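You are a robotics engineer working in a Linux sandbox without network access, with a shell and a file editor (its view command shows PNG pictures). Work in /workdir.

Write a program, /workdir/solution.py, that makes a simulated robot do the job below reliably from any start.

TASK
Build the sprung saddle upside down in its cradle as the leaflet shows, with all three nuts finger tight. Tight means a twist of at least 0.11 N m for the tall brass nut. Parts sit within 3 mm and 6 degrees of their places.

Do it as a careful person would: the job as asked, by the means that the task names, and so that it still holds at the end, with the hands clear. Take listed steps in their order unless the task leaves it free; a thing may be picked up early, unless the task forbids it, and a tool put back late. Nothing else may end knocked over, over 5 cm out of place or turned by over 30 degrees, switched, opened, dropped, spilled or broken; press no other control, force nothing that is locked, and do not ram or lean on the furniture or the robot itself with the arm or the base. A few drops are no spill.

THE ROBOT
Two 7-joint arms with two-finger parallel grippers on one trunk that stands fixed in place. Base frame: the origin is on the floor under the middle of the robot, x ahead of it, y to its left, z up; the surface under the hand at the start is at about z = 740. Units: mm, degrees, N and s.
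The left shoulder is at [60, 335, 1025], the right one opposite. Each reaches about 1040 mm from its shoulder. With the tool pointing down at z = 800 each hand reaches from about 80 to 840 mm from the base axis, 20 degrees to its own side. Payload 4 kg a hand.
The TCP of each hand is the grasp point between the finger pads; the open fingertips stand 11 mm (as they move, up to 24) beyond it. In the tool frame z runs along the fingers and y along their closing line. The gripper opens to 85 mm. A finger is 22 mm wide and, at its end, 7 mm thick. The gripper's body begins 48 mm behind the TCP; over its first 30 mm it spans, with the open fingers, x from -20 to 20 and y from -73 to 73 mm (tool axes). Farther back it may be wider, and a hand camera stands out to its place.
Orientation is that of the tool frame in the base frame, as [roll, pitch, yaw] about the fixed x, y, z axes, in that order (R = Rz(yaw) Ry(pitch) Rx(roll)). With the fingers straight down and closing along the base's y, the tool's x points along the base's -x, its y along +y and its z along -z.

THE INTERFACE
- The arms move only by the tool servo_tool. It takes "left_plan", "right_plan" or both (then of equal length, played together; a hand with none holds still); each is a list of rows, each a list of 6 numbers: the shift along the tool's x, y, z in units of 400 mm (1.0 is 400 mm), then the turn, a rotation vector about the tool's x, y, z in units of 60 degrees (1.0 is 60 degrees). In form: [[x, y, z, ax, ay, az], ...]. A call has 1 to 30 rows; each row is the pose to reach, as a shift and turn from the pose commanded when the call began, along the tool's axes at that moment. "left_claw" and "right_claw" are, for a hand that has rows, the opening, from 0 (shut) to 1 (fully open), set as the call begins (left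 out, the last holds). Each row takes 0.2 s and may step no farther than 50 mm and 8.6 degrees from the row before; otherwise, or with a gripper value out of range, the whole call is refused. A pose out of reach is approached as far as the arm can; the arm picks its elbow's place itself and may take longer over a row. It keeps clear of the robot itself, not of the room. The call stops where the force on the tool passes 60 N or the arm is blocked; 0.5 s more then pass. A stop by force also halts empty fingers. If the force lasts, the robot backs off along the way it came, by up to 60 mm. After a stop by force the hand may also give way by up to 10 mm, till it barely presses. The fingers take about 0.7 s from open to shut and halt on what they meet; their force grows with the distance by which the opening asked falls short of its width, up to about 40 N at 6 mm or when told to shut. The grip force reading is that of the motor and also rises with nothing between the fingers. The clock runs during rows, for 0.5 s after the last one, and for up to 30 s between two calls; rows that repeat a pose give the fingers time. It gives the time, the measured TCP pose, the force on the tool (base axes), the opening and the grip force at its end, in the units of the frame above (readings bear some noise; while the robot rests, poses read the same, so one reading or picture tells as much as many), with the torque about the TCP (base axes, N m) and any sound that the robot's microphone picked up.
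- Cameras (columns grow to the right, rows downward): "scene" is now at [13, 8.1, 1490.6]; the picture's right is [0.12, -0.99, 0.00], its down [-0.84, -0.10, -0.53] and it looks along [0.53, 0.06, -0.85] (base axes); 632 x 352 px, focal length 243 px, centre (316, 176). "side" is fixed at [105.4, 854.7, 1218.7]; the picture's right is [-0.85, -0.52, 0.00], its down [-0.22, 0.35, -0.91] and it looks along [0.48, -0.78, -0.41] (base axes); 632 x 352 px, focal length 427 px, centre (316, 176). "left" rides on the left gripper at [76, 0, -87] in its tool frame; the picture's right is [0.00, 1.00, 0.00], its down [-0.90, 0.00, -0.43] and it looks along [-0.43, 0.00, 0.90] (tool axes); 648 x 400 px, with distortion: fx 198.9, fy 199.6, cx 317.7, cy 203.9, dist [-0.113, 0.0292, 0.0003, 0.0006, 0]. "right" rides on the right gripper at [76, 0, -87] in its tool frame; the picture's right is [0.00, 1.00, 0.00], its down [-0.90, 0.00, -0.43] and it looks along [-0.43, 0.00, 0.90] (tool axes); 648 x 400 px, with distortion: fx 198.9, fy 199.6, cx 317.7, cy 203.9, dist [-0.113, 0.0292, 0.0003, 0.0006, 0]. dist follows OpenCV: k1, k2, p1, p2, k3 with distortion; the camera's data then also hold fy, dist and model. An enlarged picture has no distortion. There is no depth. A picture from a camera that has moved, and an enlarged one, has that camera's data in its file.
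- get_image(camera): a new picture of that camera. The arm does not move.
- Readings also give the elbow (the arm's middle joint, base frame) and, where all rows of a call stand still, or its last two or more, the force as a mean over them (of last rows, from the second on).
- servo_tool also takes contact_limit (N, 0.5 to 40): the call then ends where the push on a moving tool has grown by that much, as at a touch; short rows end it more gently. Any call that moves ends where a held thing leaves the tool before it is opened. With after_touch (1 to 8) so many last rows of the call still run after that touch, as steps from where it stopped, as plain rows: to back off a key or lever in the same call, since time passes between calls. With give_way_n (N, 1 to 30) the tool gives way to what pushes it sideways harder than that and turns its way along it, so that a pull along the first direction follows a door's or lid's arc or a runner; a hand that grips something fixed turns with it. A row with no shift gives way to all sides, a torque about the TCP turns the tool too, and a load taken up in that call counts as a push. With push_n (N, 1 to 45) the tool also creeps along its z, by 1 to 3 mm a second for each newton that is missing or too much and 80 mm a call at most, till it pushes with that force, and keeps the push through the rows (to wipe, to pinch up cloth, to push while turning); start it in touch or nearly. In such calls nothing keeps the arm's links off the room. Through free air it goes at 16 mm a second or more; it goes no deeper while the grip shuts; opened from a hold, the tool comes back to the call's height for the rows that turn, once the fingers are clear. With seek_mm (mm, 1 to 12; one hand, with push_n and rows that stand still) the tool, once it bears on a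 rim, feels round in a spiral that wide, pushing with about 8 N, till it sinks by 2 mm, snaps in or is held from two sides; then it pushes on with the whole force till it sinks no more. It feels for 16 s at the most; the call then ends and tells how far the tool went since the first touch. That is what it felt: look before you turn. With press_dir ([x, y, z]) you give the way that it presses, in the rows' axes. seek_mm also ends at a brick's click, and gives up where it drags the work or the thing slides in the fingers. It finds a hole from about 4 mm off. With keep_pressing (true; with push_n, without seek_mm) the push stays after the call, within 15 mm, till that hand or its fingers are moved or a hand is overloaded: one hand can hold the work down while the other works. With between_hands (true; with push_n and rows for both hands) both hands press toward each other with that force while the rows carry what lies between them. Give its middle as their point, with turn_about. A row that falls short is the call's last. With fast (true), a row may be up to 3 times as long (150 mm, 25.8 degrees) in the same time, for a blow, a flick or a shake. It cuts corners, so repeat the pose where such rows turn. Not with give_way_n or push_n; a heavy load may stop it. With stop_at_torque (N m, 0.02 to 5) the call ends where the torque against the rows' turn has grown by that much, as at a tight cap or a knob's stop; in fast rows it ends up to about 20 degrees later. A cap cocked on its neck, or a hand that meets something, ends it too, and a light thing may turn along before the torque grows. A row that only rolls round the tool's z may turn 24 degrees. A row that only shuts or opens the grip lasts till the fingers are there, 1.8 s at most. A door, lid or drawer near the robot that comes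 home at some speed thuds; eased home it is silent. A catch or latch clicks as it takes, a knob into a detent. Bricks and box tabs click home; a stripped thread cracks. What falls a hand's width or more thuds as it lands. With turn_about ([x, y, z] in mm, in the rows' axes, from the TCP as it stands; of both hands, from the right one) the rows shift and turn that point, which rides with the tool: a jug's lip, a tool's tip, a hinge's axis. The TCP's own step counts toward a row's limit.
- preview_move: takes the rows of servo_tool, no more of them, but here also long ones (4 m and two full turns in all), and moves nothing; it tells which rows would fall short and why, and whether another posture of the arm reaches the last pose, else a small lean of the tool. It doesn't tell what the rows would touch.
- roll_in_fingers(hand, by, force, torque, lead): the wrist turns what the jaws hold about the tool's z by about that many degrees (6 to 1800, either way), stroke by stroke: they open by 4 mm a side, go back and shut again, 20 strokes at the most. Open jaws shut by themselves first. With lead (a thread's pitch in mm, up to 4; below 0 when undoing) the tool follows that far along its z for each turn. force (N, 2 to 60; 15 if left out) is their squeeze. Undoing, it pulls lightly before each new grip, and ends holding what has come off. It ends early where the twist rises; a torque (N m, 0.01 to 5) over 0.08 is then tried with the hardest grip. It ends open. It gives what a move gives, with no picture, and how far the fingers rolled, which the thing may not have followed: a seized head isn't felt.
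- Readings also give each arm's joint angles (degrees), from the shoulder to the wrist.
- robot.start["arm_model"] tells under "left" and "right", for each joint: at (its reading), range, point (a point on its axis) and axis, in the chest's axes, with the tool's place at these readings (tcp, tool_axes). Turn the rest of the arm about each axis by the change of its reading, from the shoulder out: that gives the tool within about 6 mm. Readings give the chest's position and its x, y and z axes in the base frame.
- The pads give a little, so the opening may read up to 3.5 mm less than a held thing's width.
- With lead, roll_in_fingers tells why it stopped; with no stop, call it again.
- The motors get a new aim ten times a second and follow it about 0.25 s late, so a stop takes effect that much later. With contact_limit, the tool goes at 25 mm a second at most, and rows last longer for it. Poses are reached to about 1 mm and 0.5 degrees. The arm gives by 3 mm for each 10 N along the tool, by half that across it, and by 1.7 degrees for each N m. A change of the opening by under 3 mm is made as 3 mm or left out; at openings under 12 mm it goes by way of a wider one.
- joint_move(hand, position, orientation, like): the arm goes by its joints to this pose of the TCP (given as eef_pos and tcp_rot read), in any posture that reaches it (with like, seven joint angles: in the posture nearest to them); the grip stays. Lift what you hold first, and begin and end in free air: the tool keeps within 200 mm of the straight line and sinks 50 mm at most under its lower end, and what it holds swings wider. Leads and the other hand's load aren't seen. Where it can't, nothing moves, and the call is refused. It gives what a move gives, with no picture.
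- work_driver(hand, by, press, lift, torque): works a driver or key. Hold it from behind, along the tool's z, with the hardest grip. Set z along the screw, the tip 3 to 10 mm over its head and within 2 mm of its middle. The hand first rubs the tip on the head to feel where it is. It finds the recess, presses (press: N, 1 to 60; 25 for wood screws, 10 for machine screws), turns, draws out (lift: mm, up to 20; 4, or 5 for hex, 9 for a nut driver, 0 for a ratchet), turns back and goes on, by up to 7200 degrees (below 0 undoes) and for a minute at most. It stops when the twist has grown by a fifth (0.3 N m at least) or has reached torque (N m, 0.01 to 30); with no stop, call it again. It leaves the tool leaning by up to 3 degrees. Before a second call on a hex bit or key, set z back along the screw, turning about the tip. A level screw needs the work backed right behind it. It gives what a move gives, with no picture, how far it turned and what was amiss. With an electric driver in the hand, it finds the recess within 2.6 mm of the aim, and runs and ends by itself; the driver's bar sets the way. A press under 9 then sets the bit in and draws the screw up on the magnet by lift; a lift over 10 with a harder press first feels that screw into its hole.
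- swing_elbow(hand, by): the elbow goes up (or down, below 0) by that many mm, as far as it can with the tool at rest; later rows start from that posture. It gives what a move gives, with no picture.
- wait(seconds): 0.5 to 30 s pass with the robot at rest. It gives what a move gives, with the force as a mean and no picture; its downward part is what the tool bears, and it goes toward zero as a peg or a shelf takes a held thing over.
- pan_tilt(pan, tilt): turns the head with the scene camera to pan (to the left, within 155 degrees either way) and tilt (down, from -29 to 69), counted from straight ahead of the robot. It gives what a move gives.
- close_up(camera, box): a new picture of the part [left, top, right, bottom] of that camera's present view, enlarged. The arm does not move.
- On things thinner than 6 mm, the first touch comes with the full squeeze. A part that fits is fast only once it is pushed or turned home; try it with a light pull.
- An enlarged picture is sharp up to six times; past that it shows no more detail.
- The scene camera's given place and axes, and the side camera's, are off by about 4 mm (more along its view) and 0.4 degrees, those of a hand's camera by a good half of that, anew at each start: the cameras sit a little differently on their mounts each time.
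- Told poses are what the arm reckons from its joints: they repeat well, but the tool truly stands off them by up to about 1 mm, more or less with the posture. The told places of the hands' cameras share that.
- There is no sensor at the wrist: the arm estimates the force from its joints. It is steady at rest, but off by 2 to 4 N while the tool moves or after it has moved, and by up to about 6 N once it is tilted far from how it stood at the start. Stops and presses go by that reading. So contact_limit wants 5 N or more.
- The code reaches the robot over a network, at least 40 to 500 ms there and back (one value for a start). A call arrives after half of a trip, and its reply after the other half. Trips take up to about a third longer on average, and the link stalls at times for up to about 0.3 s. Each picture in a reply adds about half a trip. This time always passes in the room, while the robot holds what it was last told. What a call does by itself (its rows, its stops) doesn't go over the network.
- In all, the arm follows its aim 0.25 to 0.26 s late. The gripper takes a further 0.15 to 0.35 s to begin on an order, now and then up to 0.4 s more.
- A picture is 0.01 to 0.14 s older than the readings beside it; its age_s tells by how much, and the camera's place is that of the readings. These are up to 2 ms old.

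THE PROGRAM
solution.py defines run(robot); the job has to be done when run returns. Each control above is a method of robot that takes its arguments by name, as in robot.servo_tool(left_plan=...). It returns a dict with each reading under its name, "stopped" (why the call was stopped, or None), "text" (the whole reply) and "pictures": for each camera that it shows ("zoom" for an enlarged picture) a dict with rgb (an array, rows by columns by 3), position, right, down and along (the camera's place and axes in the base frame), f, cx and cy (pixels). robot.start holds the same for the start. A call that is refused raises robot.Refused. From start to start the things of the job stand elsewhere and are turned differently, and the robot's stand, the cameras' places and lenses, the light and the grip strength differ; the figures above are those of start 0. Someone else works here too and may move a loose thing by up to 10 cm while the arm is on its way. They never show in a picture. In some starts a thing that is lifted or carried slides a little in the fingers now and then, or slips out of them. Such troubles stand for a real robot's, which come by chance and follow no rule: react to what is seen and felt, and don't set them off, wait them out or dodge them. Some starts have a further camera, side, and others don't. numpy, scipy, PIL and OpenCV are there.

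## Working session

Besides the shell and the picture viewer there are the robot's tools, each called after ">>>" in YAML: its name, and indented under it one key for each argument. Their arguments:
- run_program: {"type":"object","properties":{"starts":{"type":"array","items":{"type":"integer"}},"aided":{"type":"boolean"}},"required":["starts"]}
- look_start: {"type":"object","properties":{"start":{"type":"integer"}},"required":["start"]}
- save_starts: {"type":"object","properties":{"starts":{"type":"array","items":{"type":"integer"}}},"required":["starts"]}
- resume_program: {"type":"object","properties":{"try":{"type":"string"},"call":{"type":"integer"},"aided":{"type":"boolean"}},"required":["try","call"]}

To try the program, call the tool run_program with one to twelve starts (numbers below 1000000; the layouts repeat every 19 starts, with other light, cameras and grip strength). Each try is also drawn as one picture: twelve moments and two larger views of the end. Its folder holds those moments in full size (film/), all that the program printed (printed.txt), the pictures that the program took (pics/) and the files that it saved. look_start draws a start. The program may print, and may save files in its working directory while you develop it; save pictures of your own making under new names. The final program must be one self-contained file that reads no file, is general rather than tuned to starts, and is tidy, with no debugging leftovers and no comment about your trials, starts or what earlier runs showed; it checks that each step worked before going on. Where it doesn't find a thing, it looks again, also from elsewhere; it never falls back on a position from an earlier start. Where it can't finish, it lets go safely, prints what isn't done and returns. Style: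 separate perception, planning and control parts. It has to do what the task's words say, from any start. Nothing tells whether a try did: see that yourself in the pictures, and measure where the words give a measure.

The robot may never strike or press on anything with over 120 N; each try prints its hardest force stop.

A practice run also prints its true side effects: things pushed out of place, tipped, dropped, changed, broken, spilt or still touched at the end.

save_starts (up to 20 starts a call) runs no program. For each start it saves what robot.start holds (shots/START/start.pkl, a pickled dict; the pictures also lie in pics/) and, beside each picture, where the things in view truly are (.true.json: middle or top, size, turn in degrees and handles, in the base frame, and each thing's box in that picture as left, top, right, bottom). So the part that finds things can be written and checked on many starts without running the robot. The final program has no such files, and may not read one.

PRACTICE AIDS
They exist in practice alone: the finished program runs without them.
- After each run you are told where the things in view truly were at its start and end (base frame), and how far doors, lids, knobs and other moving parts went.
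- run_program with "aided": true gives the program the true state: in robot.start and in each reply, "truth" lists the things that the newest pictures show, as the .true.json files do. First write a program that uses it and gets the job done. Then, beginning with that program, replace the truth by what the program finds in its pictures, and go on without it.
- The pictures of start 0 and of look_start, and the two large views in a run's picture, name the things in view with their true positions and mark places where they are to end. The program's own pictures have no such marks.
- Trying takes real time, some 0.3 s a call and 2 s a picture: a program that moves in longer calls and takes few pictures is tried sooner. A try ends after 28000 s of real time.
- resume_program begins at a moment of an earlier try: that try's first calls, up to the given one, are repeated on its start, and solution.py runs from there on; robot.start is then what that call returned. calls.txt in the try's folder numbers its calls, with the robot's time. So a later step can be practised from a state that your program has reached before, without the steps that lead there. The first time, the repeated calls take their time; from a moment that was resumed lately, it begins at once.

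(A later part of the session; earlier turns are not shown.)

```bash
cd /workdir; grep -v "again 0\|studs 0\|lowered\|held 0\|pads\|fitted" runs/022_start120/trace.txt | cut -c1-230 | tail -n +8
```

```text
  57.8 saddle 0.81 [474.56  -4.79 749.9   -0.01   0.01   0.25] # [7, 8, 9]
  64.8 find_leaflet 0.63 [702.68  16.47 741.07  -0.98  27.     4.03] # 11
  64.8 spot seat[  31. -210.   16.] seat[ 101. -210.   16.] cap[  31. -285.   16.] cap[ 101. -285.   16.] frame[ 62. 245.  44.] bracket[-22. 385.  12.] buffer[  56. -468.    9.] buffer[-101.   18.   18.] nut[-121. -320.    6.] nut
  83.1   locate nut 0.49 [ -49. -172.    6.] moved [-1.21  0.72  0.  ] tilt 0 colour [0.96, 0.94] | true [ 0.27 -0.27 -1.4 ] tilt 0 # 20
  83.1 -- plan_fitting spring seat on the far rear stud spring seat [  31. -210.   16.] right g0 cost 6.3 lean 0/0 drop 6 to [ 85. -78.  64.]
 102.5    !! servo_tool ['heard: thud'] elbows [64.2, 334.9, 1446.1] [284.0, -243.0, 1370.0]
spring seat on the far rear stud: LET GO on purpose
 105.2 HITCH spring seat on the far rear stud LET GO on purpose [  44. -135.  130.] w 56.3
 113.0 TRUTH [([100.0, -210.0, 15.0], 0), ([35.0, -169.0, 3.0], 0)]
 125.9 sightings spring seat [(np.float64(0.36), [37.0, -170.0, 4.0]), (np.float64(0.35), [37.0, -169.0, 4.0]), (np.float64(0.12), [108.0, 745.0, -5.0]), (np.float64(0.07), [-178.0, 718.0, -5.0])] [([100.0, -210.0, 15.0], 0), ([35
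 139.6   locate spring seat 0.31 [  35. -169.    4.] moved [-1.37  1.02 -0.  ] tilt 0 colour [0.68, 0.93] | true [ 0.31 -0.34 -0.9 ] tilt 0 # 36
 139.6 -- plan_fitting spring seat on the far rear stud spring seat [ 101. -210.   16.] right g0 cost 6.3 lean 0/0 drop 6 to [ 85. -78.  64.]
 178.3 -- plan_fitting spring seat on the near rear stud spring seat [  35. -169.    4.] right g0 cost 7.5 lean 0/0 drop 2 to [-25. -78.  63.]
 224.6    * swing_elbow {'hand': 'right', 'by': 200} -> None [-168.  -29.  131.] z 881.1 F [-1.1, -0.2, 0.9] w 49.9 []
 228.8    * swing_elbow {'hand': 'right', 'by': 200} -> None [ -0.  47. 149.] z 899.0 F [-0.5, -1.3, -0.8] w 49.9 []
 228.8   locate buffer 0.62 [-102.   18.   18.] moved [-0.55 -0.04  0.  ] tilt 0 colour [0.98, 0.98] | true [ 0.34 -0.36 -0.7 ] tilt 0 # 50
 240.4   locate buffer 0.41 [  55. -468.    9.] moved [-0.98  1.15  0.  ] tilt 0 colour [0.99, 1.0] | true [-0.5  -0.16 -0.7 ] tilt 0 # 52
 240.4 -- plan_fitting buffer on the far rear stud buffer [-102.   18.   18.] right g0 cost 1.4 lean 0/0 drop 0 to [ 85. -78.  86.]
 284.3 -- plan_fitting buffer on the near rear stud buffer [  55. -467.    9.] right g0 cost 1.0 lean 0/0 drop 0 to [-25. -78.  86.]
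 334.3   locate coil spring 0.32 [ 171. -383.   19.] moved [ 5.09 -2.69 -4.03] tilt 14 colour [0.61, 0.52] | true [-0.12 -1.03 -0.86] tilt 15 # 66
 343.1   locate coil spring 0.35 [-155. -402.   18.] moved [ 3.17  1.18 -4.61] tilt 19 colour [0.69, 0.58] | true [0.44 0.25 0.72] tilt 21 # 68
 343.1 -- plan_fitting coil spring on the far rear stud coil spring [ 171. -383.   19.] None
 343.1 -- plan_fitting coil spring on the far rear stud coil spring [-155. -402.   18.] None
 343.1 -- plan_standing coil spring on the far rear stud coil spring [ 171. -383.   19.] right g0 cost 1.6 lean 5/9 drop 0 to [ 110. -370.   38.]
 353.8    * swing_elbow {'hand': 'right', 'by': 200} -> None [ 177. -383.   89.] z 838.7 F [-0.7, -1.0, -1.2] w 56.3 []
coil spring on the far rear stud: LET GO on purpose
 371.7 HITCH coil spring on the far rear stud LET GO on purpose [ 110. -370.   68.] w 52.8
 379.2 TRUTH [([74.0, -393.0, 20.0], 90), ([-155.0, -402.0, 19.0], 21)]
 379.2 sightings coil spring [(np.float64(0.45), [76.0, -390.0, 21.0]), (np.float64(0.41), [73.0, -393.0, 21.0]), (np.float64(0.05), [-172.0, 375.0, 21.0]), (np.float64(0.05), [-160.0, 281.0, 21.0])] [([74.0, -393.0, 20.0], 90), (
 393.4   locate coil spring 0.26 [  74. -393.   21.] moved [-2.41 -3.55 -0.05] tilt 90 colour [0.59, 0.46] | true [ 0.61  0.31 -0.83] tilt 90 # 82
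 401.7   locate nut 0.46 [-123. -319.    5.] moved [-1.46  1.78  0.  ] tilt 0 colour [0.94, 0.95] | true [ 0.36 -0.23 -1.4 ] tilt 0 # 84
 401.7 -- plan_fitting coil spring on the far rear stud coil spring [-155. -402.   18.] None
 401.7 -- plan_fitting coil spring on the far rear stud coil spring [  74. -393.   21.] None
 401.7 -- plan_standing coil spring on the far rear stud coil spring [-155. -402.   18.] right g0 cost 2.1 lean 8/27 drop 0 to [ -60. -259.   37.]
 436.3   locate coil spring 0.31 [ -63. -259.   23.] moved [ 2.57 -0.   -0.16] tilt 0 colour [0.85, 0.66] | true [ 0.3  -0.08 -0.9 ] tilt 0 # 90
 436.3 -- plan_fitting coil spring on the far rear stud coil spring [ -63. -259.   23.] right g0 cost 0.7 lean 0/0 drop 0 to [ 85. -78.  82.]
 476.0 -- plan_fitting coil spring on the near rear stud coil spring [  74. -393.   21.] None
 476.0 -- plan_standing coil spring on the near rear stud coil spring [  74. -393.   21.] right g0 cost 6.6 lean 36/54 drop 0 to [ 112. -378.   34.]
 500.6    * swing_elbow {'hand': 'right', 'by': 200} -> None [ 112. -378.   64.] z 814.2 F [-1.2, 1.7, -1.2] w 40.5 []
 515.9    * swing_elbow {'hand': 'right', 'by': 200} -> None [ 141. -287.  149.] z 898.4 F [-1.6, -1.7, -0.7] w 51.9 []
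 518.6   locate coil spring 0.34 [ 112. -369.   23.] moved [-0.03 -0.66 -3.19] tilt 0 colour [0.73, 0.62] | true [ 0.68  0.87 -0.9 ] tilt 180 # 102
 518.6 -- plan_fitting coil spring on the near rear stud coil spring [ 112. -369.   23.] right g0 cost 0.7 lean 0/0 drop 0 to [-25. -78.  82.]
 559.1 -- plan_fitting spring cap on the far rear stud spring cap [  31. -285.   16.] right g0 cost 1.7 lean 0/0 drop 0 to [ 85. -78. 106.]
spring cap on the far rear stud: LET GO on purpose
 580.6 HITCH spring cap on the far rear stud LET GO on purpose [  44. -160.  131.] w 58.3
 588.3 TRUTH [([101.0, -286.0, 14.0], 0), ([42.0, -194.0, 10.0], 31)]
 588.3 sightings spring cap [(np.float64(0.29), [49.0, -193.0, 4.0]), (np.float64(0.1), [108.0, 747.0, -6.0]), (np.float64(0.05), [165.0, 747.0, -6.0]), (np.float64(0.05), [-171.0, -719.0, -6.0])] [([101.0, -286.0, 14.0], 0), ([42
 602.4   locate spring cap 0.39 [  41. -193.   11.] moved [-8.25  0.35  7.06] tilt 32 colour [0.94, 0.95] | true [ 0.46 -0.67 -0.45] tilt 31 # 122
 602.4 -- plan_fitting spring cap on the far rear stud spring cap [ 101. -285.   16.] right g0 cost 1.7 lean 0/0 drop 0 to [ 85. -78. 106.]
 641.6 -- plan_fitting spring cap on the near rear stud spring cap [  41. -193.   11.] left g0 cost 7.0 lean 22/10 drop 0 to [-19. -78. 105.]
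 697.9   locate nose bush 0.41 [ -53. -461.    2.] moved [-1.54  0.64  0.  ] tilt 0 colour [0.94, 0.66] | true [-0.56 -0.48 -0.9 ] tilt 0 # 136
 697.9 -- plan_fitting nose bush on the nose stud nose bush [ -53. -461.    2.] right g0 cost 1.9 lean 0/0 drop 0 to [30. 98. 69.]
 721.0    !! servo_tool ['heard: thud'] elbows [63.9, 335.8, 1446.2] [198.9, -153.9, 1381.0]
nose bush on the nose stud: LET GO on purpose
 723.7 HITCH nose bush on the nose stud LET GO on purpose [-83. -11. 117.] w 34.3
 732.0 TRUTH [([-111.0, -30.0, 10.0], 0)]
 732.0 sightings nose bush [(np.float64(0.58), [-111.0, -30.0, 11.0]), (np.float64(0.35), [86.0, -277.0, 23.0]), (np.float64(0.29), [28.0, -283.0, 11.0]), (np.float64(0.13), [101.0, 737.0, 2.0])] [([-111.0, -30.0, 10.0], 0)] # [14
 746.6   locate nose bush 0.41 [-112.  -30.   11.] moved [-0.73  0.58 -0.  ] tilt 0 colour [0.97, 0.95] | true [ 0.29 -0.43 -0.9 ] tilt 0 # 150
 746.6 -- plan_fitting nose bush on the nose stud nose bush [-112.  -30.   11.] right g0 cost 2.0 lean 0/0 drop 0 to [30. 98. 69.]
 781.8 -- plan_fitting rail frame on its studs rail frame [ 62. 245.  44.] left g0 cost 1.9 lean 0/0 drop 0 to [ 30.   0. 107.]
rail frame on its studs: LET GO on purpose
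 808.0 HITCH rail frame on its studs LET GO on purpose [ 29.  25. 136.] w 61.6
 816.5 TRUTH [([30.0, 62.0, 46.0], 11)]
 829.3 sightings rail frame [(np.float64(0.38), [31.0, 61.0, 48.0]), (np.float64(0.27), [27.0, 59.0, 48.0]), (np.float64(0.27), [-8.0, -20.0, 8.0]), (np.float64(0.21), [309.0, 807.0, -1.0])] [([30.0, 62.0, 46.0], 11)] # [164]
 869.8   locate rail frame 0.38 [30. 62. 46.] moved [-1.13  0.44 -1.07] tilt 10 colour [0.95, 0.94] | true [ 0.21  0.69 -0.4 ] tilt 11 # 172
 869.8 -- plan_fitting rail frame on its studs rail frame [ 41. -26.  42.] left g0 cost 1.0 lean 10/0 drop 0 to [ 30.   0. 107.]
 925.6 -- plan_fitting reflector bracket on its studs reflector bracket [-22. 385.  12.] left g0 cost 0.8 lean 0/0 drop 0 to [ 30. -85. 133.]
left 0 []
 970.5 END real 856
```

```bash
cd /workdir; grep -v "again 0\|studs 0\|lowered\|held 0\|pads\|fitted" runs/022_start121/trace.txt | cut -c1-200 | tail -n +8 | head -70
```

```text
  50.0 saddle 0.75 [474.89  45.48 749.71  -0.01   0.06  -0.03] # [7, 8, 9]
  56.2 find_leaflet 0.66 [675.82  19.7  740.42  -0.    27.06  -0.  ] # 11
  56.2 spot seat[  30. -210.   16.] seat[ 100. -210.   16.] cap[  30. -285.   16.] cap[ 100. -285.   15.] frame[ 63. 245.  44.] bracket[-20. 385.  12.] buffer[ -59. -398.   18.] buffer[-175.   32.    
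  56.2 -- plan_fitting spring seat on the far rear stud spring seat [  30. -210.   16.] right g0 cost 6.3 lean 0/0 drop 6 to [ 85. -78.  64.]
  95.4 -- plan_fitting spring seat on the near rear stud spring seat [ 100. -210.   16.] right g0 cost 6.3 lean 0/0 drop 6 to [-25. -78.  64.]
spring seat on the near rear stud: LET GO on purpose
 113.6 HITCH spring seat on the near rear stud LET GO on purpose [ -26. -133.  132.] w 56.4
 120.3 TRUTH [([57.0, -169.0, 3.0], 0), ([85.0, -79.0, 43.0], 0)]
 130.6 sightings spring seat [(np.float64(0.44), [57.0, -170.0, 4.0]), (np.float64(0.13), [113.0, 742.0, -5.0]), (np.float64(0.08), [112.0, 746.0, -5.0]), (np.float64(0.08), [-174.0, 721.0, -5.0])] [(
 140.0   locate spring seat 0.45 [  57. -168.    4.] moved [-0.19  1.62 -0.  ] tilt 0 colour [0.82, 0.93] | true [ 0.07 -0.26 -0.71] tilt 0 # 40
 140.0 -- plan_fitting spring seat on the near rear stud spring seat [  57. -168.    4.] right g0 cost 7.6 lean 0/0 drop 2 to [-25. -78.  63.]
 183.1   locate buffer 0.75 [ -59. -397.   18.] moved [ 0.45  0.34 -0.  ] tilt 0 colour [1.0, 0.99] | true [-0.37 -0.31 -0.5 ] tilt 0 # 48
 192.9   locate buffer 0.50 [-176.   31.    2.] moved [-0.07 -0.83 -0.01] tilt 90 colour [0.99, 0.98] | true [ 0.47  0.23 -0.93] tilt 90 # 50
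 203.1   locate nut 0.66 [ -42. -468.   -4.] moved [ 0.39 -0.87 -0.01] tilt 0 colour [0.98, 0.78] | true [-0.13 -0.02 -1.2 ] tilt 0 # 52
 203.1 -- plan_fitting buffer on the far rear stud buffer [ -59. -397.   18.] right g0 cost 1.0 lean 0/0 drop 0 to [ 85. -78.  86.]
buffer on the far rear stud: LET GO on purpose
 220.0 HITCH buffer on the far rear stud LET GO on purpose [ -30. -321.   91.] w 34.8
 226.3 TRUTH [([-175.0, 32.0, 1.0], 90), ([-34.0, -383.0, 11.0], 90)]
 226.3 sightings buffer [(np.float64(0.57), [-33.0, -384.0, 11.0])] [([-175.0, 32.0, 1.0], 90), ([-34.0, -383.0, 11.0], 90)] # [58]
 233.5   locate buffer 0.69 [ -34. -384.   11.] moved [-0.44  0.15  0.  ] tilt 90 colour [1.0, 1.0] | true [-0.21  0.35  0.07] tilt 90 # 66
 233.5 -- plan_fitting buffer on the far rear stud buffer [ -34. -384.   11.] None
 233.5 -- plan_fitting buffer on the far rear stud buffer [-176.   31.    2.] None
 233.5 -- plan_standing buffer on the far rear stud buffer [ -34. -384.   11.] right g0 cost 8.2 lean 45/45 drop 0 to [-98. 104.  36.]
 262.1    * swing_elbow {'hand': 'right', 'by': 200} -> None [-100.  104.   67.] z 816.7 F [0.5, 0.1, 1.0] w 22.4 []
 280.6   locate buffer 0.62 [-111.  111.   18.] moved [-0.5  -0.49 -0.96] tilt 0 colour [0.99, 0.97] | true [ 0.09  0.8  -0.5 ] tilt 0 # 72
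 280.6 -- plan_fitting buffer on the far rear stud buffer [-111.  111.   18.] left g0 cost 1.0 lean 0/0 drop 0 to [ 85. -78.  86.]
 311.0 -- plan_fitting buffer on the near rear stud buffer [-175.   33.    2.] None
 311.0 -- plan_standing buffer on the near rear stud buffer [-175.   33.    2.] left g0 cost 8.7 lean 36/54 drop 0 to [ -57. -355.   31.]
 338.2    * swing_elbow {'hand': 'left', 'by': 200} -> None [ -58. -355.   60.] z 810.2 F [0.0, -2.6, -1.1] w 22.4 []
 355.1   locate buffer 0.79 [ -65. -369.   18.] moved [ 0.82  0.41 -3.55] tilt 0 colour [1.0, 0.99] | true [-0.45 -0.64 -0.5 ] tilt 180 # 84
 355.1 -- plan_fitting buffer on the near rear stud buffer [ -65. -369.   18.] right g0 cost 1.0 lean 0/0 drop 0 to [-25. -78.  86.]
 395.8    * swing_elbow {'hand': 'right', 'by': 200} -> None [  96. -264.  143.] z 892.5 F [0.8, 0.4, -0.5] w 50.0 []
 397.9   locate coil spring 0.38 [  80. -349.   23.] moved [-0.99  0.02 -0.  ] tilt 0 colour [0.82, 0.74] | true [ 0.13  0.2  -0.7 ] tilt 0 # 92
 405.4   locate coil spring 0.32 [-165. -125.   20.] moved [ 3.93  0.11 -3.22] tilt 13 colour [0.82, 0.81] | true [ 1.08 -1.28 -1.48] tilt 19 # 94
 412.7   locate nut 0.75 [ 141. -355.    6.] moved [ 1.02  1.09 -0.  ] tilt 0 colour [0.99, 0.39] | true [-0.52 -0.21 -1.2 ] tilt 0 # 96
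 412.7 -- plan_fitting coil spring on the far rear stud coil spring [  80. -349.   23.] right g0 cost 0.8 lean 0/0 drop 0 to [ 85. -78.  82.]
 445.9 -- plan_fitting coil spring on the near rear stud coil spring [-165. -125.   20.] None
 445.9 -- plan_standing coil spring on the near rear stud coil spring [-165. -125.   20.] right g0 cost 1.7 lean 5/18 drop 0 to [-107. -183.   38.]
 460.9    !! servo_tool ['heard: thud'] elbows [65.9, 335.1, 1446.0] [167.1, -189.1, 1406.1]
coil spring on the near rear stud: LET GO on purpose
 463.0 HITCH coil spring on the near rear stud LET GO on purpose [-165. -126.  110.] w 52.8
 469.9 TRUTH [([-290.0, -124.0, -684.0], 90), ([85.0, -78.0, 66.0], 0)]
 469.9 sightings coil spring [(np.float64(0.09), [53.0, -81.0, 113.0]), (np.float64(0.05), [-170.0, 373.0, 21.0]), (np.float64(0.05), [-159.0, 318.0, 21.0]), (np.float64(0.04), [-168.0, 274.0, 21.0])]
 480.5   locate coil spring 0.31 [ 82. -74.  66.] moved [ 28.7    6.98 -46.72] tilt 19 colour [0.65, 0.67] | true [ 3.15 -4.33  0.42] tilt 0 # 116
 491.7   locate coil spring 0.07 [-173.  369.   12.] moved [-3.03 -3.42 -9.02] tilt 90 colour [0.09, 0.02] | true [ 258.2  -447.88   54.35] tilt 0 # 118
 498.5   locate coil spring 0.07 [-169.  310.   21.] moved [-9.72 -7.87 -0.04] tilt 90 colour [0.07, 0.04] | true [ 254.04 -388.77   45.37] tilt 0 # 120
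 509.6   locate coil spring 0.07 [-169. -105.   21.] moved [-7.1  20.29 19.95] tilt 90 colour [0.01, 0.04] | true [253.9   26.11  45.36] tilt 0 # 122
 519.7   locate coil spring 0.14 [-170.  283.   12.] moved [-1.79  9.68 -9.01] tilt 78 colour [0.12, 0.05] | true [ 254.93 -361.89   54.33] tilt 0 # 124
 532.2   locate coil spring 0.10 [-234. -111.   21.] moved [-21.69   8.32   9.49] tilt 56 colour [0.02, 0.0] | true [319.22  32.67  44.84] tilt 0 # 126
 546.2    * swing_elbow {'hand': 'left', 'by': 200} -> None [  4. 660. 117.] z 867.1 F [0.2, -1.8, 1.1] w 50.0 []
 548.2   locate coil spring 0.08 [ 83. 739.  11.] moved [ 9.61  5.58 -0.59] tilt 72 colour [0.14, 0.0] | true [   2.04 -817.25   54.91] tilt 0 # 128
 560.0    * swing_elbow {'hand': 'left', 'by': 200} -> None [-86. -64. 221.] z 970.8 F [0.2, -1.7, 0.7] w 50.4 []
 560.0 sightings coil spring [(np.float64(0.16), [19.0, 30.0, 61.0]), (np.float64(0.04), [181.0, -98.0, 14.0]), (np.float64(0.03), [-211.0, -70.0, 12.0]), (np.float64(0.02), [-214.0, -143.0, 12.0])] [
 566.2   locate coil spring 0.07 [-1. 44. 61.] moved [-19.13  14.71  -0.02] tilt 90 colour [0.04, 0.09] | true [  85.71 -122.73    5.74] tilt 0 # 131
 575.4 sightings coil spring [(np.float64(0.03), [-204.0, -199.0, 12.0]), (np.float64(0.0), [-210.0, -126.0, 12.0])] [([-290.0, -124.0, -684.0], 90), ([85.0, -78.0, 66.0], 0)] # [133]
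 580.9 sightings coil spring [(np.float64(0.03), [-207.0, -9.0, 12.0]), (np.float64(0.03), [-205.0, 58.0, 12.0])] [([-290.0, -125.0, -684.0], 90), ([85.0, -78.0, 66.0], 0)] # [134]
 583.8 sightings coil spring [(np.float64(0.16), [27.0, 86.0, 21.0]), (np.float64(0.08), [200.0, -11.0, 12.0]), (np.float64(0.05), [192.0, -124.0, 12.0]), (np.float64(0.04), [168.0, 126.0, 21.0])] [([
 589.8   locate coil spring 0.09 [ 21. 104.  21.] moved [-5.8  18.53 -0.03] tilt 90 colour [0.13, 0.12] | true [  63.77 -182.73   45.36] tilt 0 # 136
 600.8    * swing_elbow {'hand': 'right', 'by': 200} -> None [  56. -246.  223.] z 973.0 F [0.0, 0.9, -0.1] w 50.0 []
 600.8 sightings coil spring [(np.float64(0.06), [197.0, -218.0, 14.0]), (np.float64(0.06), [193.0, -206.0, 12.0])] [([-290.0, -124.0, -684.0], 90), ([85.0, -78.0, 66.0], 0)] # [138]
 603.6 sightings coil spring [(np.float64(0.06), [-209.0, -318.0, 12.0]), (np.float64(0.04), [-191.0, -233.0, 12.0]), (np.float64(0.03), [-7.0, -394.0, 21.0]), (np.float64(0.03), [-41.0, -394.0, 21.0]
 609.5 sightings coil spring [(np.float64(0.08), [194.0, 134.0, 12.0]), (np.float64(0.07), [192.0, 52.0, 12.0]), (np.float64(0.06), [111.0, -94.0, 21.0]), (np.float64(0.04), [169.0, 83.0, 21.0])] [([-
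 616.4    * swing_elbow {'hand': 'right', 'by': 200} -> None [  55. -400.  224.] z 973.8 F [0.8, 1.7, 0.8] w 50.0 []
 616.4 sightings coil spring [(np.float64(0.06), [166.0, -221.0, 21.0]), (np.float64(0.03), [134.0, -397.0, 23.0])] [([-290.0, -124.0, -684.0], 90), ([85.0, -78.0, 66.0], 0)] # [141]
 621.4 sightings coil spring [(np.float64(0.04), [-210.0, 91.0, 12.0]), (np.float64(0.04), [-169.0, 192.0, 21.0])] [([-290.0, -124.0, -684.0], 90), ([85.0, -78.0, 66.0], 0)] # [142]
 625.2 sightings coil spring [(np.float64(0.1), [205.0, -14.0, 12.0]), (np.float64(0.1), [204.0, -166.0, 12.0]), (np.float64(0.09), [188.0, 144.0, 12.0])] [([-290.0, -124.0, -684.0], 90), ([85.0, -78.
 630.2   locate coil spring 0.23 [213.  -7.  12.] moved [ 8.62  6.85 -0.05] tilt 90 colour [0.59, 0.76] | true [-128.01  -71.37   54.37] tilt 0 # 144
 630.2 -- plan_fitting coil spring on the near rear stud coil spring [213.  -7.  12.] None
 630.2 -- plan_standing coil spring on the near rear stud coil spring [213.  -7.  12.] None
coil spring on the near rear stud: the fingers cannot get at the coil spring
```

```bash
cd /workdir; for f in runs/020_start*/trace.txt runs/01[6-9]_start*/trace.txt; do grep -A4 -E "\* servo_tool.*(left the|slip|lost)" $f | grep -E "servo_tool|TRUTH \[|HITCH" | cut -c1-170 | sed "s|^|${f:5:12} |"; done | head -50
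```

```text
grep: runs/020_start*/trace.txt: No such file or directory
grep: runs/01[6-9]_start*/trace.txt: No such file or directory
```

```bash
cd /workdir; wc -l src/*.py dev/*.py | tail -40; cat dev/build.py
```

```text
     5 dev/build.py
     1 dev/cfg.py
    49 dev/collect.py
    20 dev/drops.py
    61 dev/grip.py
    99 dev/lib.py
   115 dev/mech.py
    13 dev/mont.py
    18 dev/ortho.py
     3 dev/pics.py
    10 dev/summ.py
    17 dev/t1.py
    29 dev/t10.py
    14 dev/t11.py
    16 dev/t12.py
    13 dev/t13.py
     8 dev/t14.py
    12 dev/t15.py
    20 dev/t16.py
    28 dev/t17.py
    16 dev/t18.py
    15 dev/t19.py
    10 dev/t2.py
    10 dev/t20.py
    37 dev/t21.py
    11 dev/t22.py
    55 dev/t3.py
    40 dev/t4.py
    34 dev/t5.py
    38 dev/t6.py
     6 dev/t7.py
    14 dev/t8.py
    20 dev/t9.py
    88 dev/trace.py
    17 dev/truthlib.py
    45 dev/x_data.py
    20 dev/x_drop.py
     8 dev/x_park.py
     9 dev/x_room.py
  3329 total
import glob,sys
s='\n\n'.join(open(f).read() for f in sorted(glob.glob('/workdir/src/[a-y]_*.py')))
for extra in sys.argv[1:]: s+='\n\n'+open(extra).read()
open('/workdir/solution.py','w').write(s)
compile(s,'solution.py','exec')
```

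```bash
cd /workdir; cat src/a_geometry.py src/b_models.py
```

```text
import collections
import contextlib
import functools
import itertools
import math
from dataclasses import dataclass, field

import cv2
import numpy as np
from scipy.spatial.transform import Rotation

# ======================================================================================
# Geometry: poses and simple solids (mm and degrees throughout)
# ======================================================================================

X, Y, Z = np.eye(3)


def unit(v):
    v = np.asarray(v, float)
    return v / np.maximum(np.linalg.norm(v, axis=-1, keepdims=True), 1e-9)


def cross(a, b):
    return np.array([a[1] * b[2] - a[2] * b[1], a[2] * b[0] - a[0] * b[2], a[0] * b[1] - a[1] * b[0]], float)


def turn(axis, degrees=1.0):
    """Rotation matrix for the rotation vector axis * degrees."""
    return cv2.Rodrigues(np.radians(np.asarray(axis, float) * degrees))[0]


def turn_vector(rotation):
    return Rotation.from_matrix(rotation).as_rotvec(degrees=True)


def angle(a, b):
    return math.degrees(math.atan2(math.hypot(*cross(a, b)), np.dot(a, b)))


def swing(a, b):
    """The smallest rotation that takes direction a to direction b."""
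    axis = cross(a, b)
    if np.linalg.norm(axis) < 1e-9:
        axis = cross(a, X if abs(unit(a)[0]) < 0.9 else Y)
    return turn(unit(axis), angle(a, b))


def heading(v):
    return math.degrees(math.atan2(v[1], v[0]))


def wrap(degrees, period=360.0):
    return (degrees + period / 2) % period - period / 2


def pose(position=(0, 0, 0), rotation=None):
    matrix = np.eye(4)
    matrix[:3, 3] = position
    if rotation is not None:
        matrix[:3, :3] = rotation
    return matrix


def inverse(matrix):
    return pose(-matrix[:3, :3].T @ matrix[:3, 3], matrix[:3, :3].T)


def carry(matrix, points):
    return np.asarray(points, float) @ matrix[:3, :3].T + matrix[:3, 3]


def within(points, low, high):
    """Which points lie in the box between two corners."""
    x, y, z = points.T
    return (x > low[0]) & (x < high[0]) & (y > low[1]) & (y < high[1]) & (z > low[2]) & (z < high[2])


def shifted(matrix, offset):
    return pose(matrix[:3, 3] + offset, matrix[:3, :3])


def blend(a, b, share):
    """The pose that lies this share of the way from a to b."""
    step = inverse(a) @ b
    return a @ pose(share * step[:3, 3], turn(turn_vector(step[:3, :3]), share))


def line_samples(a, b, step):
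    """Points along a straight edge, and its direction at each."""
    count = max(1, round(np.linalg.norm(b - a) / step))
    share = (np.arange(count)[:, None] + 0.5) / count
    return a + share * (b - a), np.tile(unit(b - a), (count, 1))


def circle_samples(centre, radius, step):
    count = max(12, round(2 * math.pi * radius / step))
    a = np.linspace(0, 2 * math.pi, count, endpoint=False)
    cos, sin, zero = np.cos(a), np.sin(a), np.zeros(count)
    return centre + radius * np.stack([cos, sin, zero], 1), np.stack([-sin, cos, zero], 1)


def slab_span(start, rate, low, high):
    """Where start + t * rate lies between low and high."""
    rate = np.where(np.abs(rate) < 1e-9, 1e-9, rate)
    a, b = (low - start) / rate, (high - start) / rate
    return np.minimum(a, b), np.maximum(a, b)


class Convex:
    """A solid that fills the hull of its edges, holes aside."""

    @functools.cache
    def convex_pieces(self):
        return [edge_points([self], 4)]


class Ring(Convex):
    """A cylinder along z, hollow if it has a bore."""

    def __init__(self, diameter, bore, low, high, at=(0, 0)):
        self.outer, self.inner = diameter / 2, bore / 2
        self.low, self.high, self.at = low, high, np.array([*at, 0.0])

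    def distance(self, points):
        radial = np.hypot(points[:, 0] - self.at[0], points[:, 1] - self.at[1]) - self.outer
        axial = np.maximum(self.low - points[:, 2], points[:, 2] - self.high)
        return (np.hypot(np.maximum(radial, 0), np.maximum(axial, 0))
                + np.minimum(np.maximum(radial, axial), 0))

    def hides(self, points, rays, reach):
        p, d = (points - self.at)[:, :2], rays[:, :2]
        enter, leave = slab_span(points[:, 2], rays[:, 2], self.low + 0.02, self.high - 0.02)
        enter, leave = np.maximum(enter, 0), np.minimum(leave, reach)
        a, b = np.maximum((d * d).sum(1), 1e-9), (p * d).sum(1)

        def inside(radius):
            half = np.sqrt(np.maximum(b * b - a * ((p * p).sum(1) - radius ** 2), 0))
            return np.maximum(np.minimum(leave, (half - b) / a)
                              - np.maximum(enter, (-half - b) / a), 0)

        return inside(self.outer - 0.02) - inside(self.inner + 0.02) > 0.05

    def edges(self, eye, step):
        found = [circle_samples(self.at + Z * z, radius, step)
                 for radius in (self.outer, self.inner) if radius for z in (self.low, self.high)]
        to_eye = (eye - self.at) * [1, 1, 0]
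        if np.linalg.norm(to_eye) > self.outer and self.high - self.low > step:
            spread = math.degrees(math.acos(self.outer / np.linalg.norm(to_eye)))
            for side in (spread, -spread):
                flank = self.at + turn(Z, side) @ unit(to_eye) * self.outer
                found.append(line_samples(flank + Z * self.low, flank + Z * self.high, step))
        return found


class Bore(Ring):
    """The rims of a hole in another solid."""

    def __init__(self, diameter, low, high):
        super().__init__(diameter, diameter, low, high)

    def edges(self, eye, step):
        return [circle_samples(Z * z, self.outer, step) for z in (self.low, self.high)]


class Prism(Convex):
    """A convex outline, counter-clockwise, drawn out along z."""

    def __init__(self, corners, low, high):
        self.corners = np.array([[*corner, 0.0] for corner in corners])
        self.low, self.high = low, high
        sides = np.cross(unit(np.roll(self.corners, -1, 0) - self.corners), Z)
        self.normals = np.vstack([sides, Z, -Z])
        self.offsets = np.append((sides * self.corners).sum(1), [high, -low])

    def distance(self, points):
        return (self.normals @ points.T - self.offsets[:, None]).max(0)

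    def hides(self, points, rays, reach):
        enter, leave = slab_span(points @ self.normals.T, rays @ self.normals.T,
                                 -1e5, self.offsets - 0.02)
        return np.minimum(leave.min(1), reach) - np.maximum(enter.max(1), 0) > 0.05

    def edges(self, eye, step):
        found = []
        for a, b in zip(self.corners, np.roll(self.corners, -1, 0)):
            found += [line_samples(a + Z * z, b + Z * z, step) for z in (self.low, self.high)]
            found.append(line_samples(a + Z * self.low, a + Z * self.high, step))
        return found


def box(xs, ys, zs):
    (x0, x1), (y0, y1) = sorted(xs), sorted(ys)
    return Prism([(x0, y0), (x1, y0), (x1, y1), (x0, y1)], *sorted(zs))


class Wire:
    """A round rod bent along a line of points."""

    def __init__(self, path, diameter):
        path = np.array(path, float)
        self.starts, self.spans, self.radius = path[:-1], np.diff(path, axis=0), diameter / 2
        self.squares = (self.spans ** 2).sum(1)

    def distance(self, points):
        offset = points[:, None] - self.starts
        share = np.clip((offset * self.spans).sum(2) / self.squares, 0, 1)
        return np.linalg.norm(offset - share[..., None] * self.spans, axis=2).min(1) - self.radius

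    def hides(self, points, rays, reach):
        along_span = points @ self.spans.T - (self.starts * self.spans).sum(1)
        along_ray = (points * rays).sum(1)[:, None] - rays @ self.starts.T
        both = rays @ self.spans.T
        share = np.clip((along_span - along_ray * both) / np.maximum(self.squares - both ** 2, 1e-6), 0, 1)
        depth = np.clip(share * both - along_ray, 0, reach[:, None])
        apart = (points ** 2).sum(1)[:, None] - 2 * points @ self.starts.T + (self.starts ** 2).sum(1)
        gap = (apart + depth ** 2 + share ** 2 * self.squares
               + 2 * (depth * along_ray - share * along_span - depth * share * both))
        return (gap < (self.radius - 0.15) ** 2).any(1)

    def edges(self, eye, step):
        lengths = np.sqrt(self.squares)
        ends = np.cumsum(lengths)
        run = np.arange(step / 2, ends[-1], step)
        k = np.searchsorted(ends, run)
        points = self.starts[k] + self.spans[k] * (1 - (ends[k] - run) / lengths[k])[:, None]
        tangents = unit(self.spans[k])
        aside = self.radius * unit(np.cross(tangents, eye - points))
        return [(points + aside, tangents), (points - aside, tangents)]

    def convex_pieces(self):
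        ball = self.radius * np.vstack([np.eye(3), -np.eye(3)])
        return [np.vstack([start + ball, start + span + ball]) for start, span in zip(self.starts, self.spans)]


class Lines:
    """Bare straight edges."""

    def __init__(self, lines):
        self.lines = np.array(lines, float)

    def hides(self, points, rays, reach):
        return np.zeros(len(points), bool)

    def edges(self, eye, step):
        return [line_samples(a, b, step) for a, b in self.lines]


def edge_points(solids, step):
    return np.vstack([edge[0] for solid in solids for edge in solid.edges(np.zeros(3), step)])


@dataclass
class Body:
    """Solids that stand at a pose; the gripper keeps at least the margin away from them."""
    solids: list
    at: np.ndarray = field(default_factory=pose)
    margin: float = 2.0

    def distance(self, points):
        local = carry(inverse(self.at), points)
        return np.min([solid.distance(local) for solid in self.solids], axis=0)

    def hides(self, points, eye):
        local = carry(inverse(self.at), points)
        rays = carry(inverse(self.at), eye) - local
        reach = np.linalg.norm(rays, axis=1)
        return np.any([solid.hides(local, rays / reach[:, None], reach) for solid in self.solids], axis=0)

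    def outline(self, eye, step, others=()):
        """Points and tangents, in the base frame, of the edges that can be seen from eye."""
        local_eye = carry(inverse(self.at), eye)
        edges = [edge for solid in self.solids for edge in solid.edges(local_eye, step)]
        points = carry(self.at, np.vstack([edge[0] for edge in edges]))
        tangents = np.vstack([edge[1] for edge in edges]) @ self.at[:3, :3].T
        seen = ~np.any([body.hides(points, eye) for body in (self, *others)], axis=0)
        return points[seen], tangents[seen]
# ======================================================================================
# Models: the parts, the job board and the gripper
# ======================================================================================

HOLE = 9.6


@dataclass(frozen=True, eq=False)
class Grip:
    """A way to hold a part: with no spin and no pitch the fingers point down its z and close along its y."""
    width: float            # between the pads
    point: tuple            # what goes between the pads
    bites: tuple            # how far the fingertips may reach past that point, best first
    spins: tuple = None     # the turns about z at which the pads lie flat on the part; None for any
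    endwise: bool = False   # the pads close along the part's z instead
    spare: bool = False     # good only for moving the part to a clear spot


@dataclass(frozen=True, eq=False)
class Kind:
    """A kind of part, modelled about its own z axis as it sits in the finished saddle."""
    name: str
    colour: str
    solids: list
    grips: list             # best first
    rests: list             # the turns at which it lies still on level ground
    topple: float           # from up to this tilt it falls upright
    period: float = 0.0     # it looks the same after this turn about z; 0 if it is round
    two_ended: bool = False
    hull: list = None       # simpler solids that enclose it

    @property
    def width(self):
        return self.grips[0].width

    @property
    def keyed(self):
        """Whether it fits only at one turn about z."""
        return self.period == 360 and not self.two_ended

    @property
    def least_score(self):
        """How much of its outline has to show for it to count as seen."""
        return 0.35 if self.colour in ("brass", "orange") else 0.22

    def rim(self):
        return edge_points(self.hull or self.solids, 4)

    def middle(self):
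        return (self.rim.min(0) + self.rim.max(0)) / 2

    def radius(self):
        return np.linalg.norm(self.rim - self.middle, axis=1).max()

    def depth(self, rotation):
        """How far its lowest point lies under its origin."""
        return -(self.rim @ rotation[2]).min()


def hexagon(across):
    return [across / math.sqrt(3) * turn(Z, a)[:2, 0] for a in range(30, 390, 60)]


def coil():
    turns = np.linspace(-2.5, 2.5, 91)
    rise = np.sign(turns) * np.interp(np.abs(turns), (0, 1.75, 2.5), (0, 18.3, 20.4))
    return Wire([turn(Z, 360 * t) @ X * -18.4 + Z * z for t, z in zip(turns, rise)], 5)


def rail(side):
    bends = [(-165, 5.9, -27.8), (-150, 12, -27.4), (-118, 21.5, 3.4), (-50, 21.5, 3.4), (-20, 41, 2.5)]
    return Wire([(x, side * y, z) for x, y, z in bends], 6.8)


def by_ends(length, bites, point=(0, 0, 0)):
    return Grip(length, point, bites, (0, 180), endwise=True, spare=True)


UPRIGHT, LYING, OVERTURNED = 0 * X, 90 * X, 180 * X
SEAT = Kind("spring seat", "dark", [Ring(46, HOLE, -4, 0), Ring(29.6, HOLE, 0, 4)],
            [Grip(46, (0, 0, -2), (5, 3, 2))], [UPRIGHT, OVERTURNED], 76)
CAP = Kind("spring cap", "pale", [Ring(46, HOLE, 0.5, 3.5), Ring(29.6, HOLE, -3.5, 0.5)],
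           [Grip(46, (0, 0, 2), (7, 3.5, 1.5))], [UPRIGHT, OVERTURNED], 76)
BUFFER = Kind("buffer", "orange", [Ring(22.8, 8.8, -17.8, 17.8)],
              [Grip(23, (0, 0, 5), (9, 5)), by_ends(35.6, (7, 3))], [UPRIGHT, LYING], 25, two_ended=True)
BUSH = Kind("nose bush", "pale", [Ring(22, HOLE, -11, 11)],
            [Grip(22, (0, 0, 2), (8, 4)), by_ends(22, (7, 3))], [UPRIGHT, LYING], 25, two_ended=True)
SPRING = Kind("coil spring", "chrome", [coil()],
              [Grip(42, (0, 0, 5), (12, 6))], [UPRIGHT, LYING], 25, 360, True, [Ring(42, 32, -23, 23)])
NUT = Kind("nut", "brass", [Prism(hexagon(14), -5.5, 5.5), Bore(8.4, -5.5, 5.5)],
           [Grip(14, (0, 0, 0), (3.5, 2), tuple(range(30, 360, 60))), by_ends(11, (4, 1.5))],
           [UPRIGHT, LYING], 25, 60, True)
FRAME = Kind("rail frame", "dark", [Ring(23, HOLE, 0, 3.4, (0, -55)), Ring(23, HOLE, 0, 3.4, (0, 55)),
                                    Ring(23, HOLE, -31, -27.6, (-176, 0)), rail(1), rail(-1)],
             [Grip(50, (x, 0, 3.4), (10, 6, 3), (0, 180)) for x in (-78, -60, -102)], [11.5 * Y, OVERTURNED], 76, 360)
BRACKET = Kind("reflector bracket", "red", [Ring(22.8, HOLE, 0, 3, (-55, 0)), Ring(22.8, HOLE, 0, 3, (55, 0)),
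                                            box((-46.8, 46.8), (-11.5, 3.9), (0, 3)),
                                            box((-25.8, 25.8), (-6.5, -1.6), (3, 34)),
                                            box((-23.3, 23.3), (-11.8, -6.5), (7.3, 32.4))],
               [Grip(10, (0, -6.7, 22), (10,), (0, 180)), Grip(51.6, (0, -4, 21), (6, 3), (90, 270), spare=True),
                by_ends(34, (5, 2.5), (0, -4, 17)), Grip(15.4, (0, -3.8, 1.5), (4,), (0, 180), spare=True)],
               [UPRIGHT, LYING, -112 * X, OVERTURNED], 22, 360)

# The job board's frame has its origin in the middle of its top; the saddle's nose points along y.
TABLE_HEIGHT, BOARD_THICKNESS = 740.0, 9.0
TABLE = box((-200, 600), (-720, 720), (-60, -BOARD_THICKNESS))
WALLS = [box((-600, 800), (side * 740, side * 900), (-60, 900)) for side in (1, -1)]
SLAB = box((-150, 150), (-410, 410), (-BOARD_THICKNESS, 0))
RESTS = [(SEAT, pose((30, -210, 16))), (SEAT, pose((100, -210, 16))),
         (CAP, pose((30, -285, 15.5))), (CAP, pose((100, -285, 15.5))),
         (FRAME, pose((63, 245, 44))), (BRACKET, pose((-20, 385, 12)))]
PEDESTALS = [Ring(20, 0, 0, height, (x, y)) for x, y, height in (
    (30, -210, 12), (100, -210, 12), (30, -285, 12), (100, -285, 12),
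    (63, 190, 44), (63, 300, 44), (-113, 245, 13), (-75, 385, 12), (35, 385, 12))]
CRADLE = [box(xs, ys, (0, 32)) for xs, ys in (
    ((0, 60), (-144, -132)), ((-86, -74), (-95, -61)), ((134, 146), (-95, -61)),
    ((-8, 4), (77, 101)), ((56, 68), (77, 101)), ((15, 45), (131, 143)))]
DECK = 39.6


def mirrored(half):
    return [(30 + x, y) for x, y in half] + [(30 - x, y) for x, y in reversed(half)]


SHELL = [Prism(mirrored([(38, -130), (75, -119), (98, -101), (102.5, -78), (99, -60), (44, 8)]), 0, DECK),
         Prism(mirrored([(44, 8), (27, 58)]), 0, DECK),
         Prism(mirrored([(27, 58), (22, 112), (12, 130)]), 0, DECK)]
DECK_TOP = [Prism(solid.corners[:, :2], DECK - 0.1, DECK) for solid in SHELL]
RIVETS = [Ring(5.5, 0, DECK + 0.3, DECK + 0.4, at) for at in (
    (-11.8, -117.5), (36.4, -119.1), (84.1, -113.7), (120.3, -86.5), (105.2, -42.5), (74.1, -5.5), (53.9, 38.0),
    (44.9, 85.4), (23.5, 119.2), (14.0, 72.8), (2.1, 26.0), (-22.3, -15.1), (-52.1, -53.1), (-55.8, -98.2))]
STUD_TIPS = np.array([(-25, -78, 108.7), (85, -78, 108.7), (30, 98, 74.8)])
STUDS = [Ring(8, 0, DECK, z, (x, y)) for x, y, z in STUD_TIPS]


def stud_end(x=0.0, y=0.0, z=0.0):
    """The bright, threaded end of a stud."""
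    return [Ring(6, 0, z - 0.05, z, (x, y)), Ring(7.9, 0, z - 12, z - 2, (x, y))]


LANDMARKS = RIVETS + [solid for tip in STUD_TIPS for solid in stud_end(*tip)]
BOARD_OUTLINE = [SLAB, *SHELL, *CRADLE]
LEAFLET_LEAN = 27.0
LEAFLET = box((0, 1), (-210, 210), (0, 297))
LEAFLET_STAND = box((0, 180), (-210, 210), (0, 297))


@dataclass(frozen=True, eq=False)
class Step:
    """One part of the leaflet: the studs that it goes on, and its place on the saddle."""
    kind: Kind
    studs: tuple
    height: float
    yaw: float = 0.0

    @property
    def place(self):
        x, y, _ = STUD_TIPS[list(self.studs[:2])].mean(0)
        return pose((x, y, DECK + self.height), turn(Z, self.yaw))

    def __str__(self):
        where = ("on the near rear stud", "on the far rear stud", "on the nose stud")
        return f"{self.kind.name} {where[self.studs[0]] if len(self.studs) == 1 else 'on its studs'}"


STEPS = [*(Step(kind, (stud,), height) for kind, height in ((SEAT, 4), (BUFFER, 26), (SPRING, 27), (CAP, 49.2))
           for stud in (1, 0)),
         Step(BUSH, (2,), 11), Step(FRAME, (0, 1, 2), 53, -90), Step(BRACKET, (0, 1), 56.5),
         Step(NUT, (1,), 65), Step(NUT, (0,), 65), Step(NUT, (2,), 31)]

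# The gripper, in the tool frame.
PALM = -48.0
FULL_OPENING = 85.0
HOUSING = [Ring(76, 0, -140, -80), Ring(95, 0, -330, -140), box((-15, 15), (-73, 73), (-105, -80)),
           box((40, 99), (-19, 19), (-125, -77)), box((-55, -28), (-20, 20), (-124, -78)),
           box((0, 85), (-48, 48), (-205, -150))]


def fingertip(opening):
    """How far the fingertips stand beyond the TCP; each finger swings on a link."""
    return math.sqrt(57.5 ** 2 - (opening / 2 - 5.7) ** 2) - 33


def fingers(opening):
    half, tip = opening / 2, fingertip(opening)
    widest = max(65, half + 31)
    solids = [box((-20, 20), (-widest, widest), (-80, PALM))]
    for side in (1, -1):
        for depth, inner, outer, back, front in (
                (11, half, half + 7, tip - 37.5, tip), (8, half + 6, half + 13, tip - 38, tip - 6),
                (14, half + 1, half + 31, tip - 52, tip - 38), (19, half + 1, max(52, half + 31), PALM, tip - 52)):
            solids.append(box((-depth, depth), (side * inner, side * outer), (back, front)))
    return solids


def pad_edges(opening):
    """The edges of the finger pads that the hand's camera sees."""
    half, tip = opening / 2, fingertip(opening)
    lines = [[(11, 1.5, -34), (11, 1.5, -3)], [(11, 6.7, -34), (11, 6.7, -3)],
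             [(11, 2.2, -3.1), (11, 6.2, -3.1)], [(11, 2.2, -37.35), (11, 6.2, -37.35)],
             [(-8, 0, 0.2), (8, 0, 0.2)], [(-10.9, 0, -25), (-10.9, 0, -3)]]
    return [Lines((np.array(lines) + (0, half, tip)) * (1, side, 1)) for side in (1, -1)]
```

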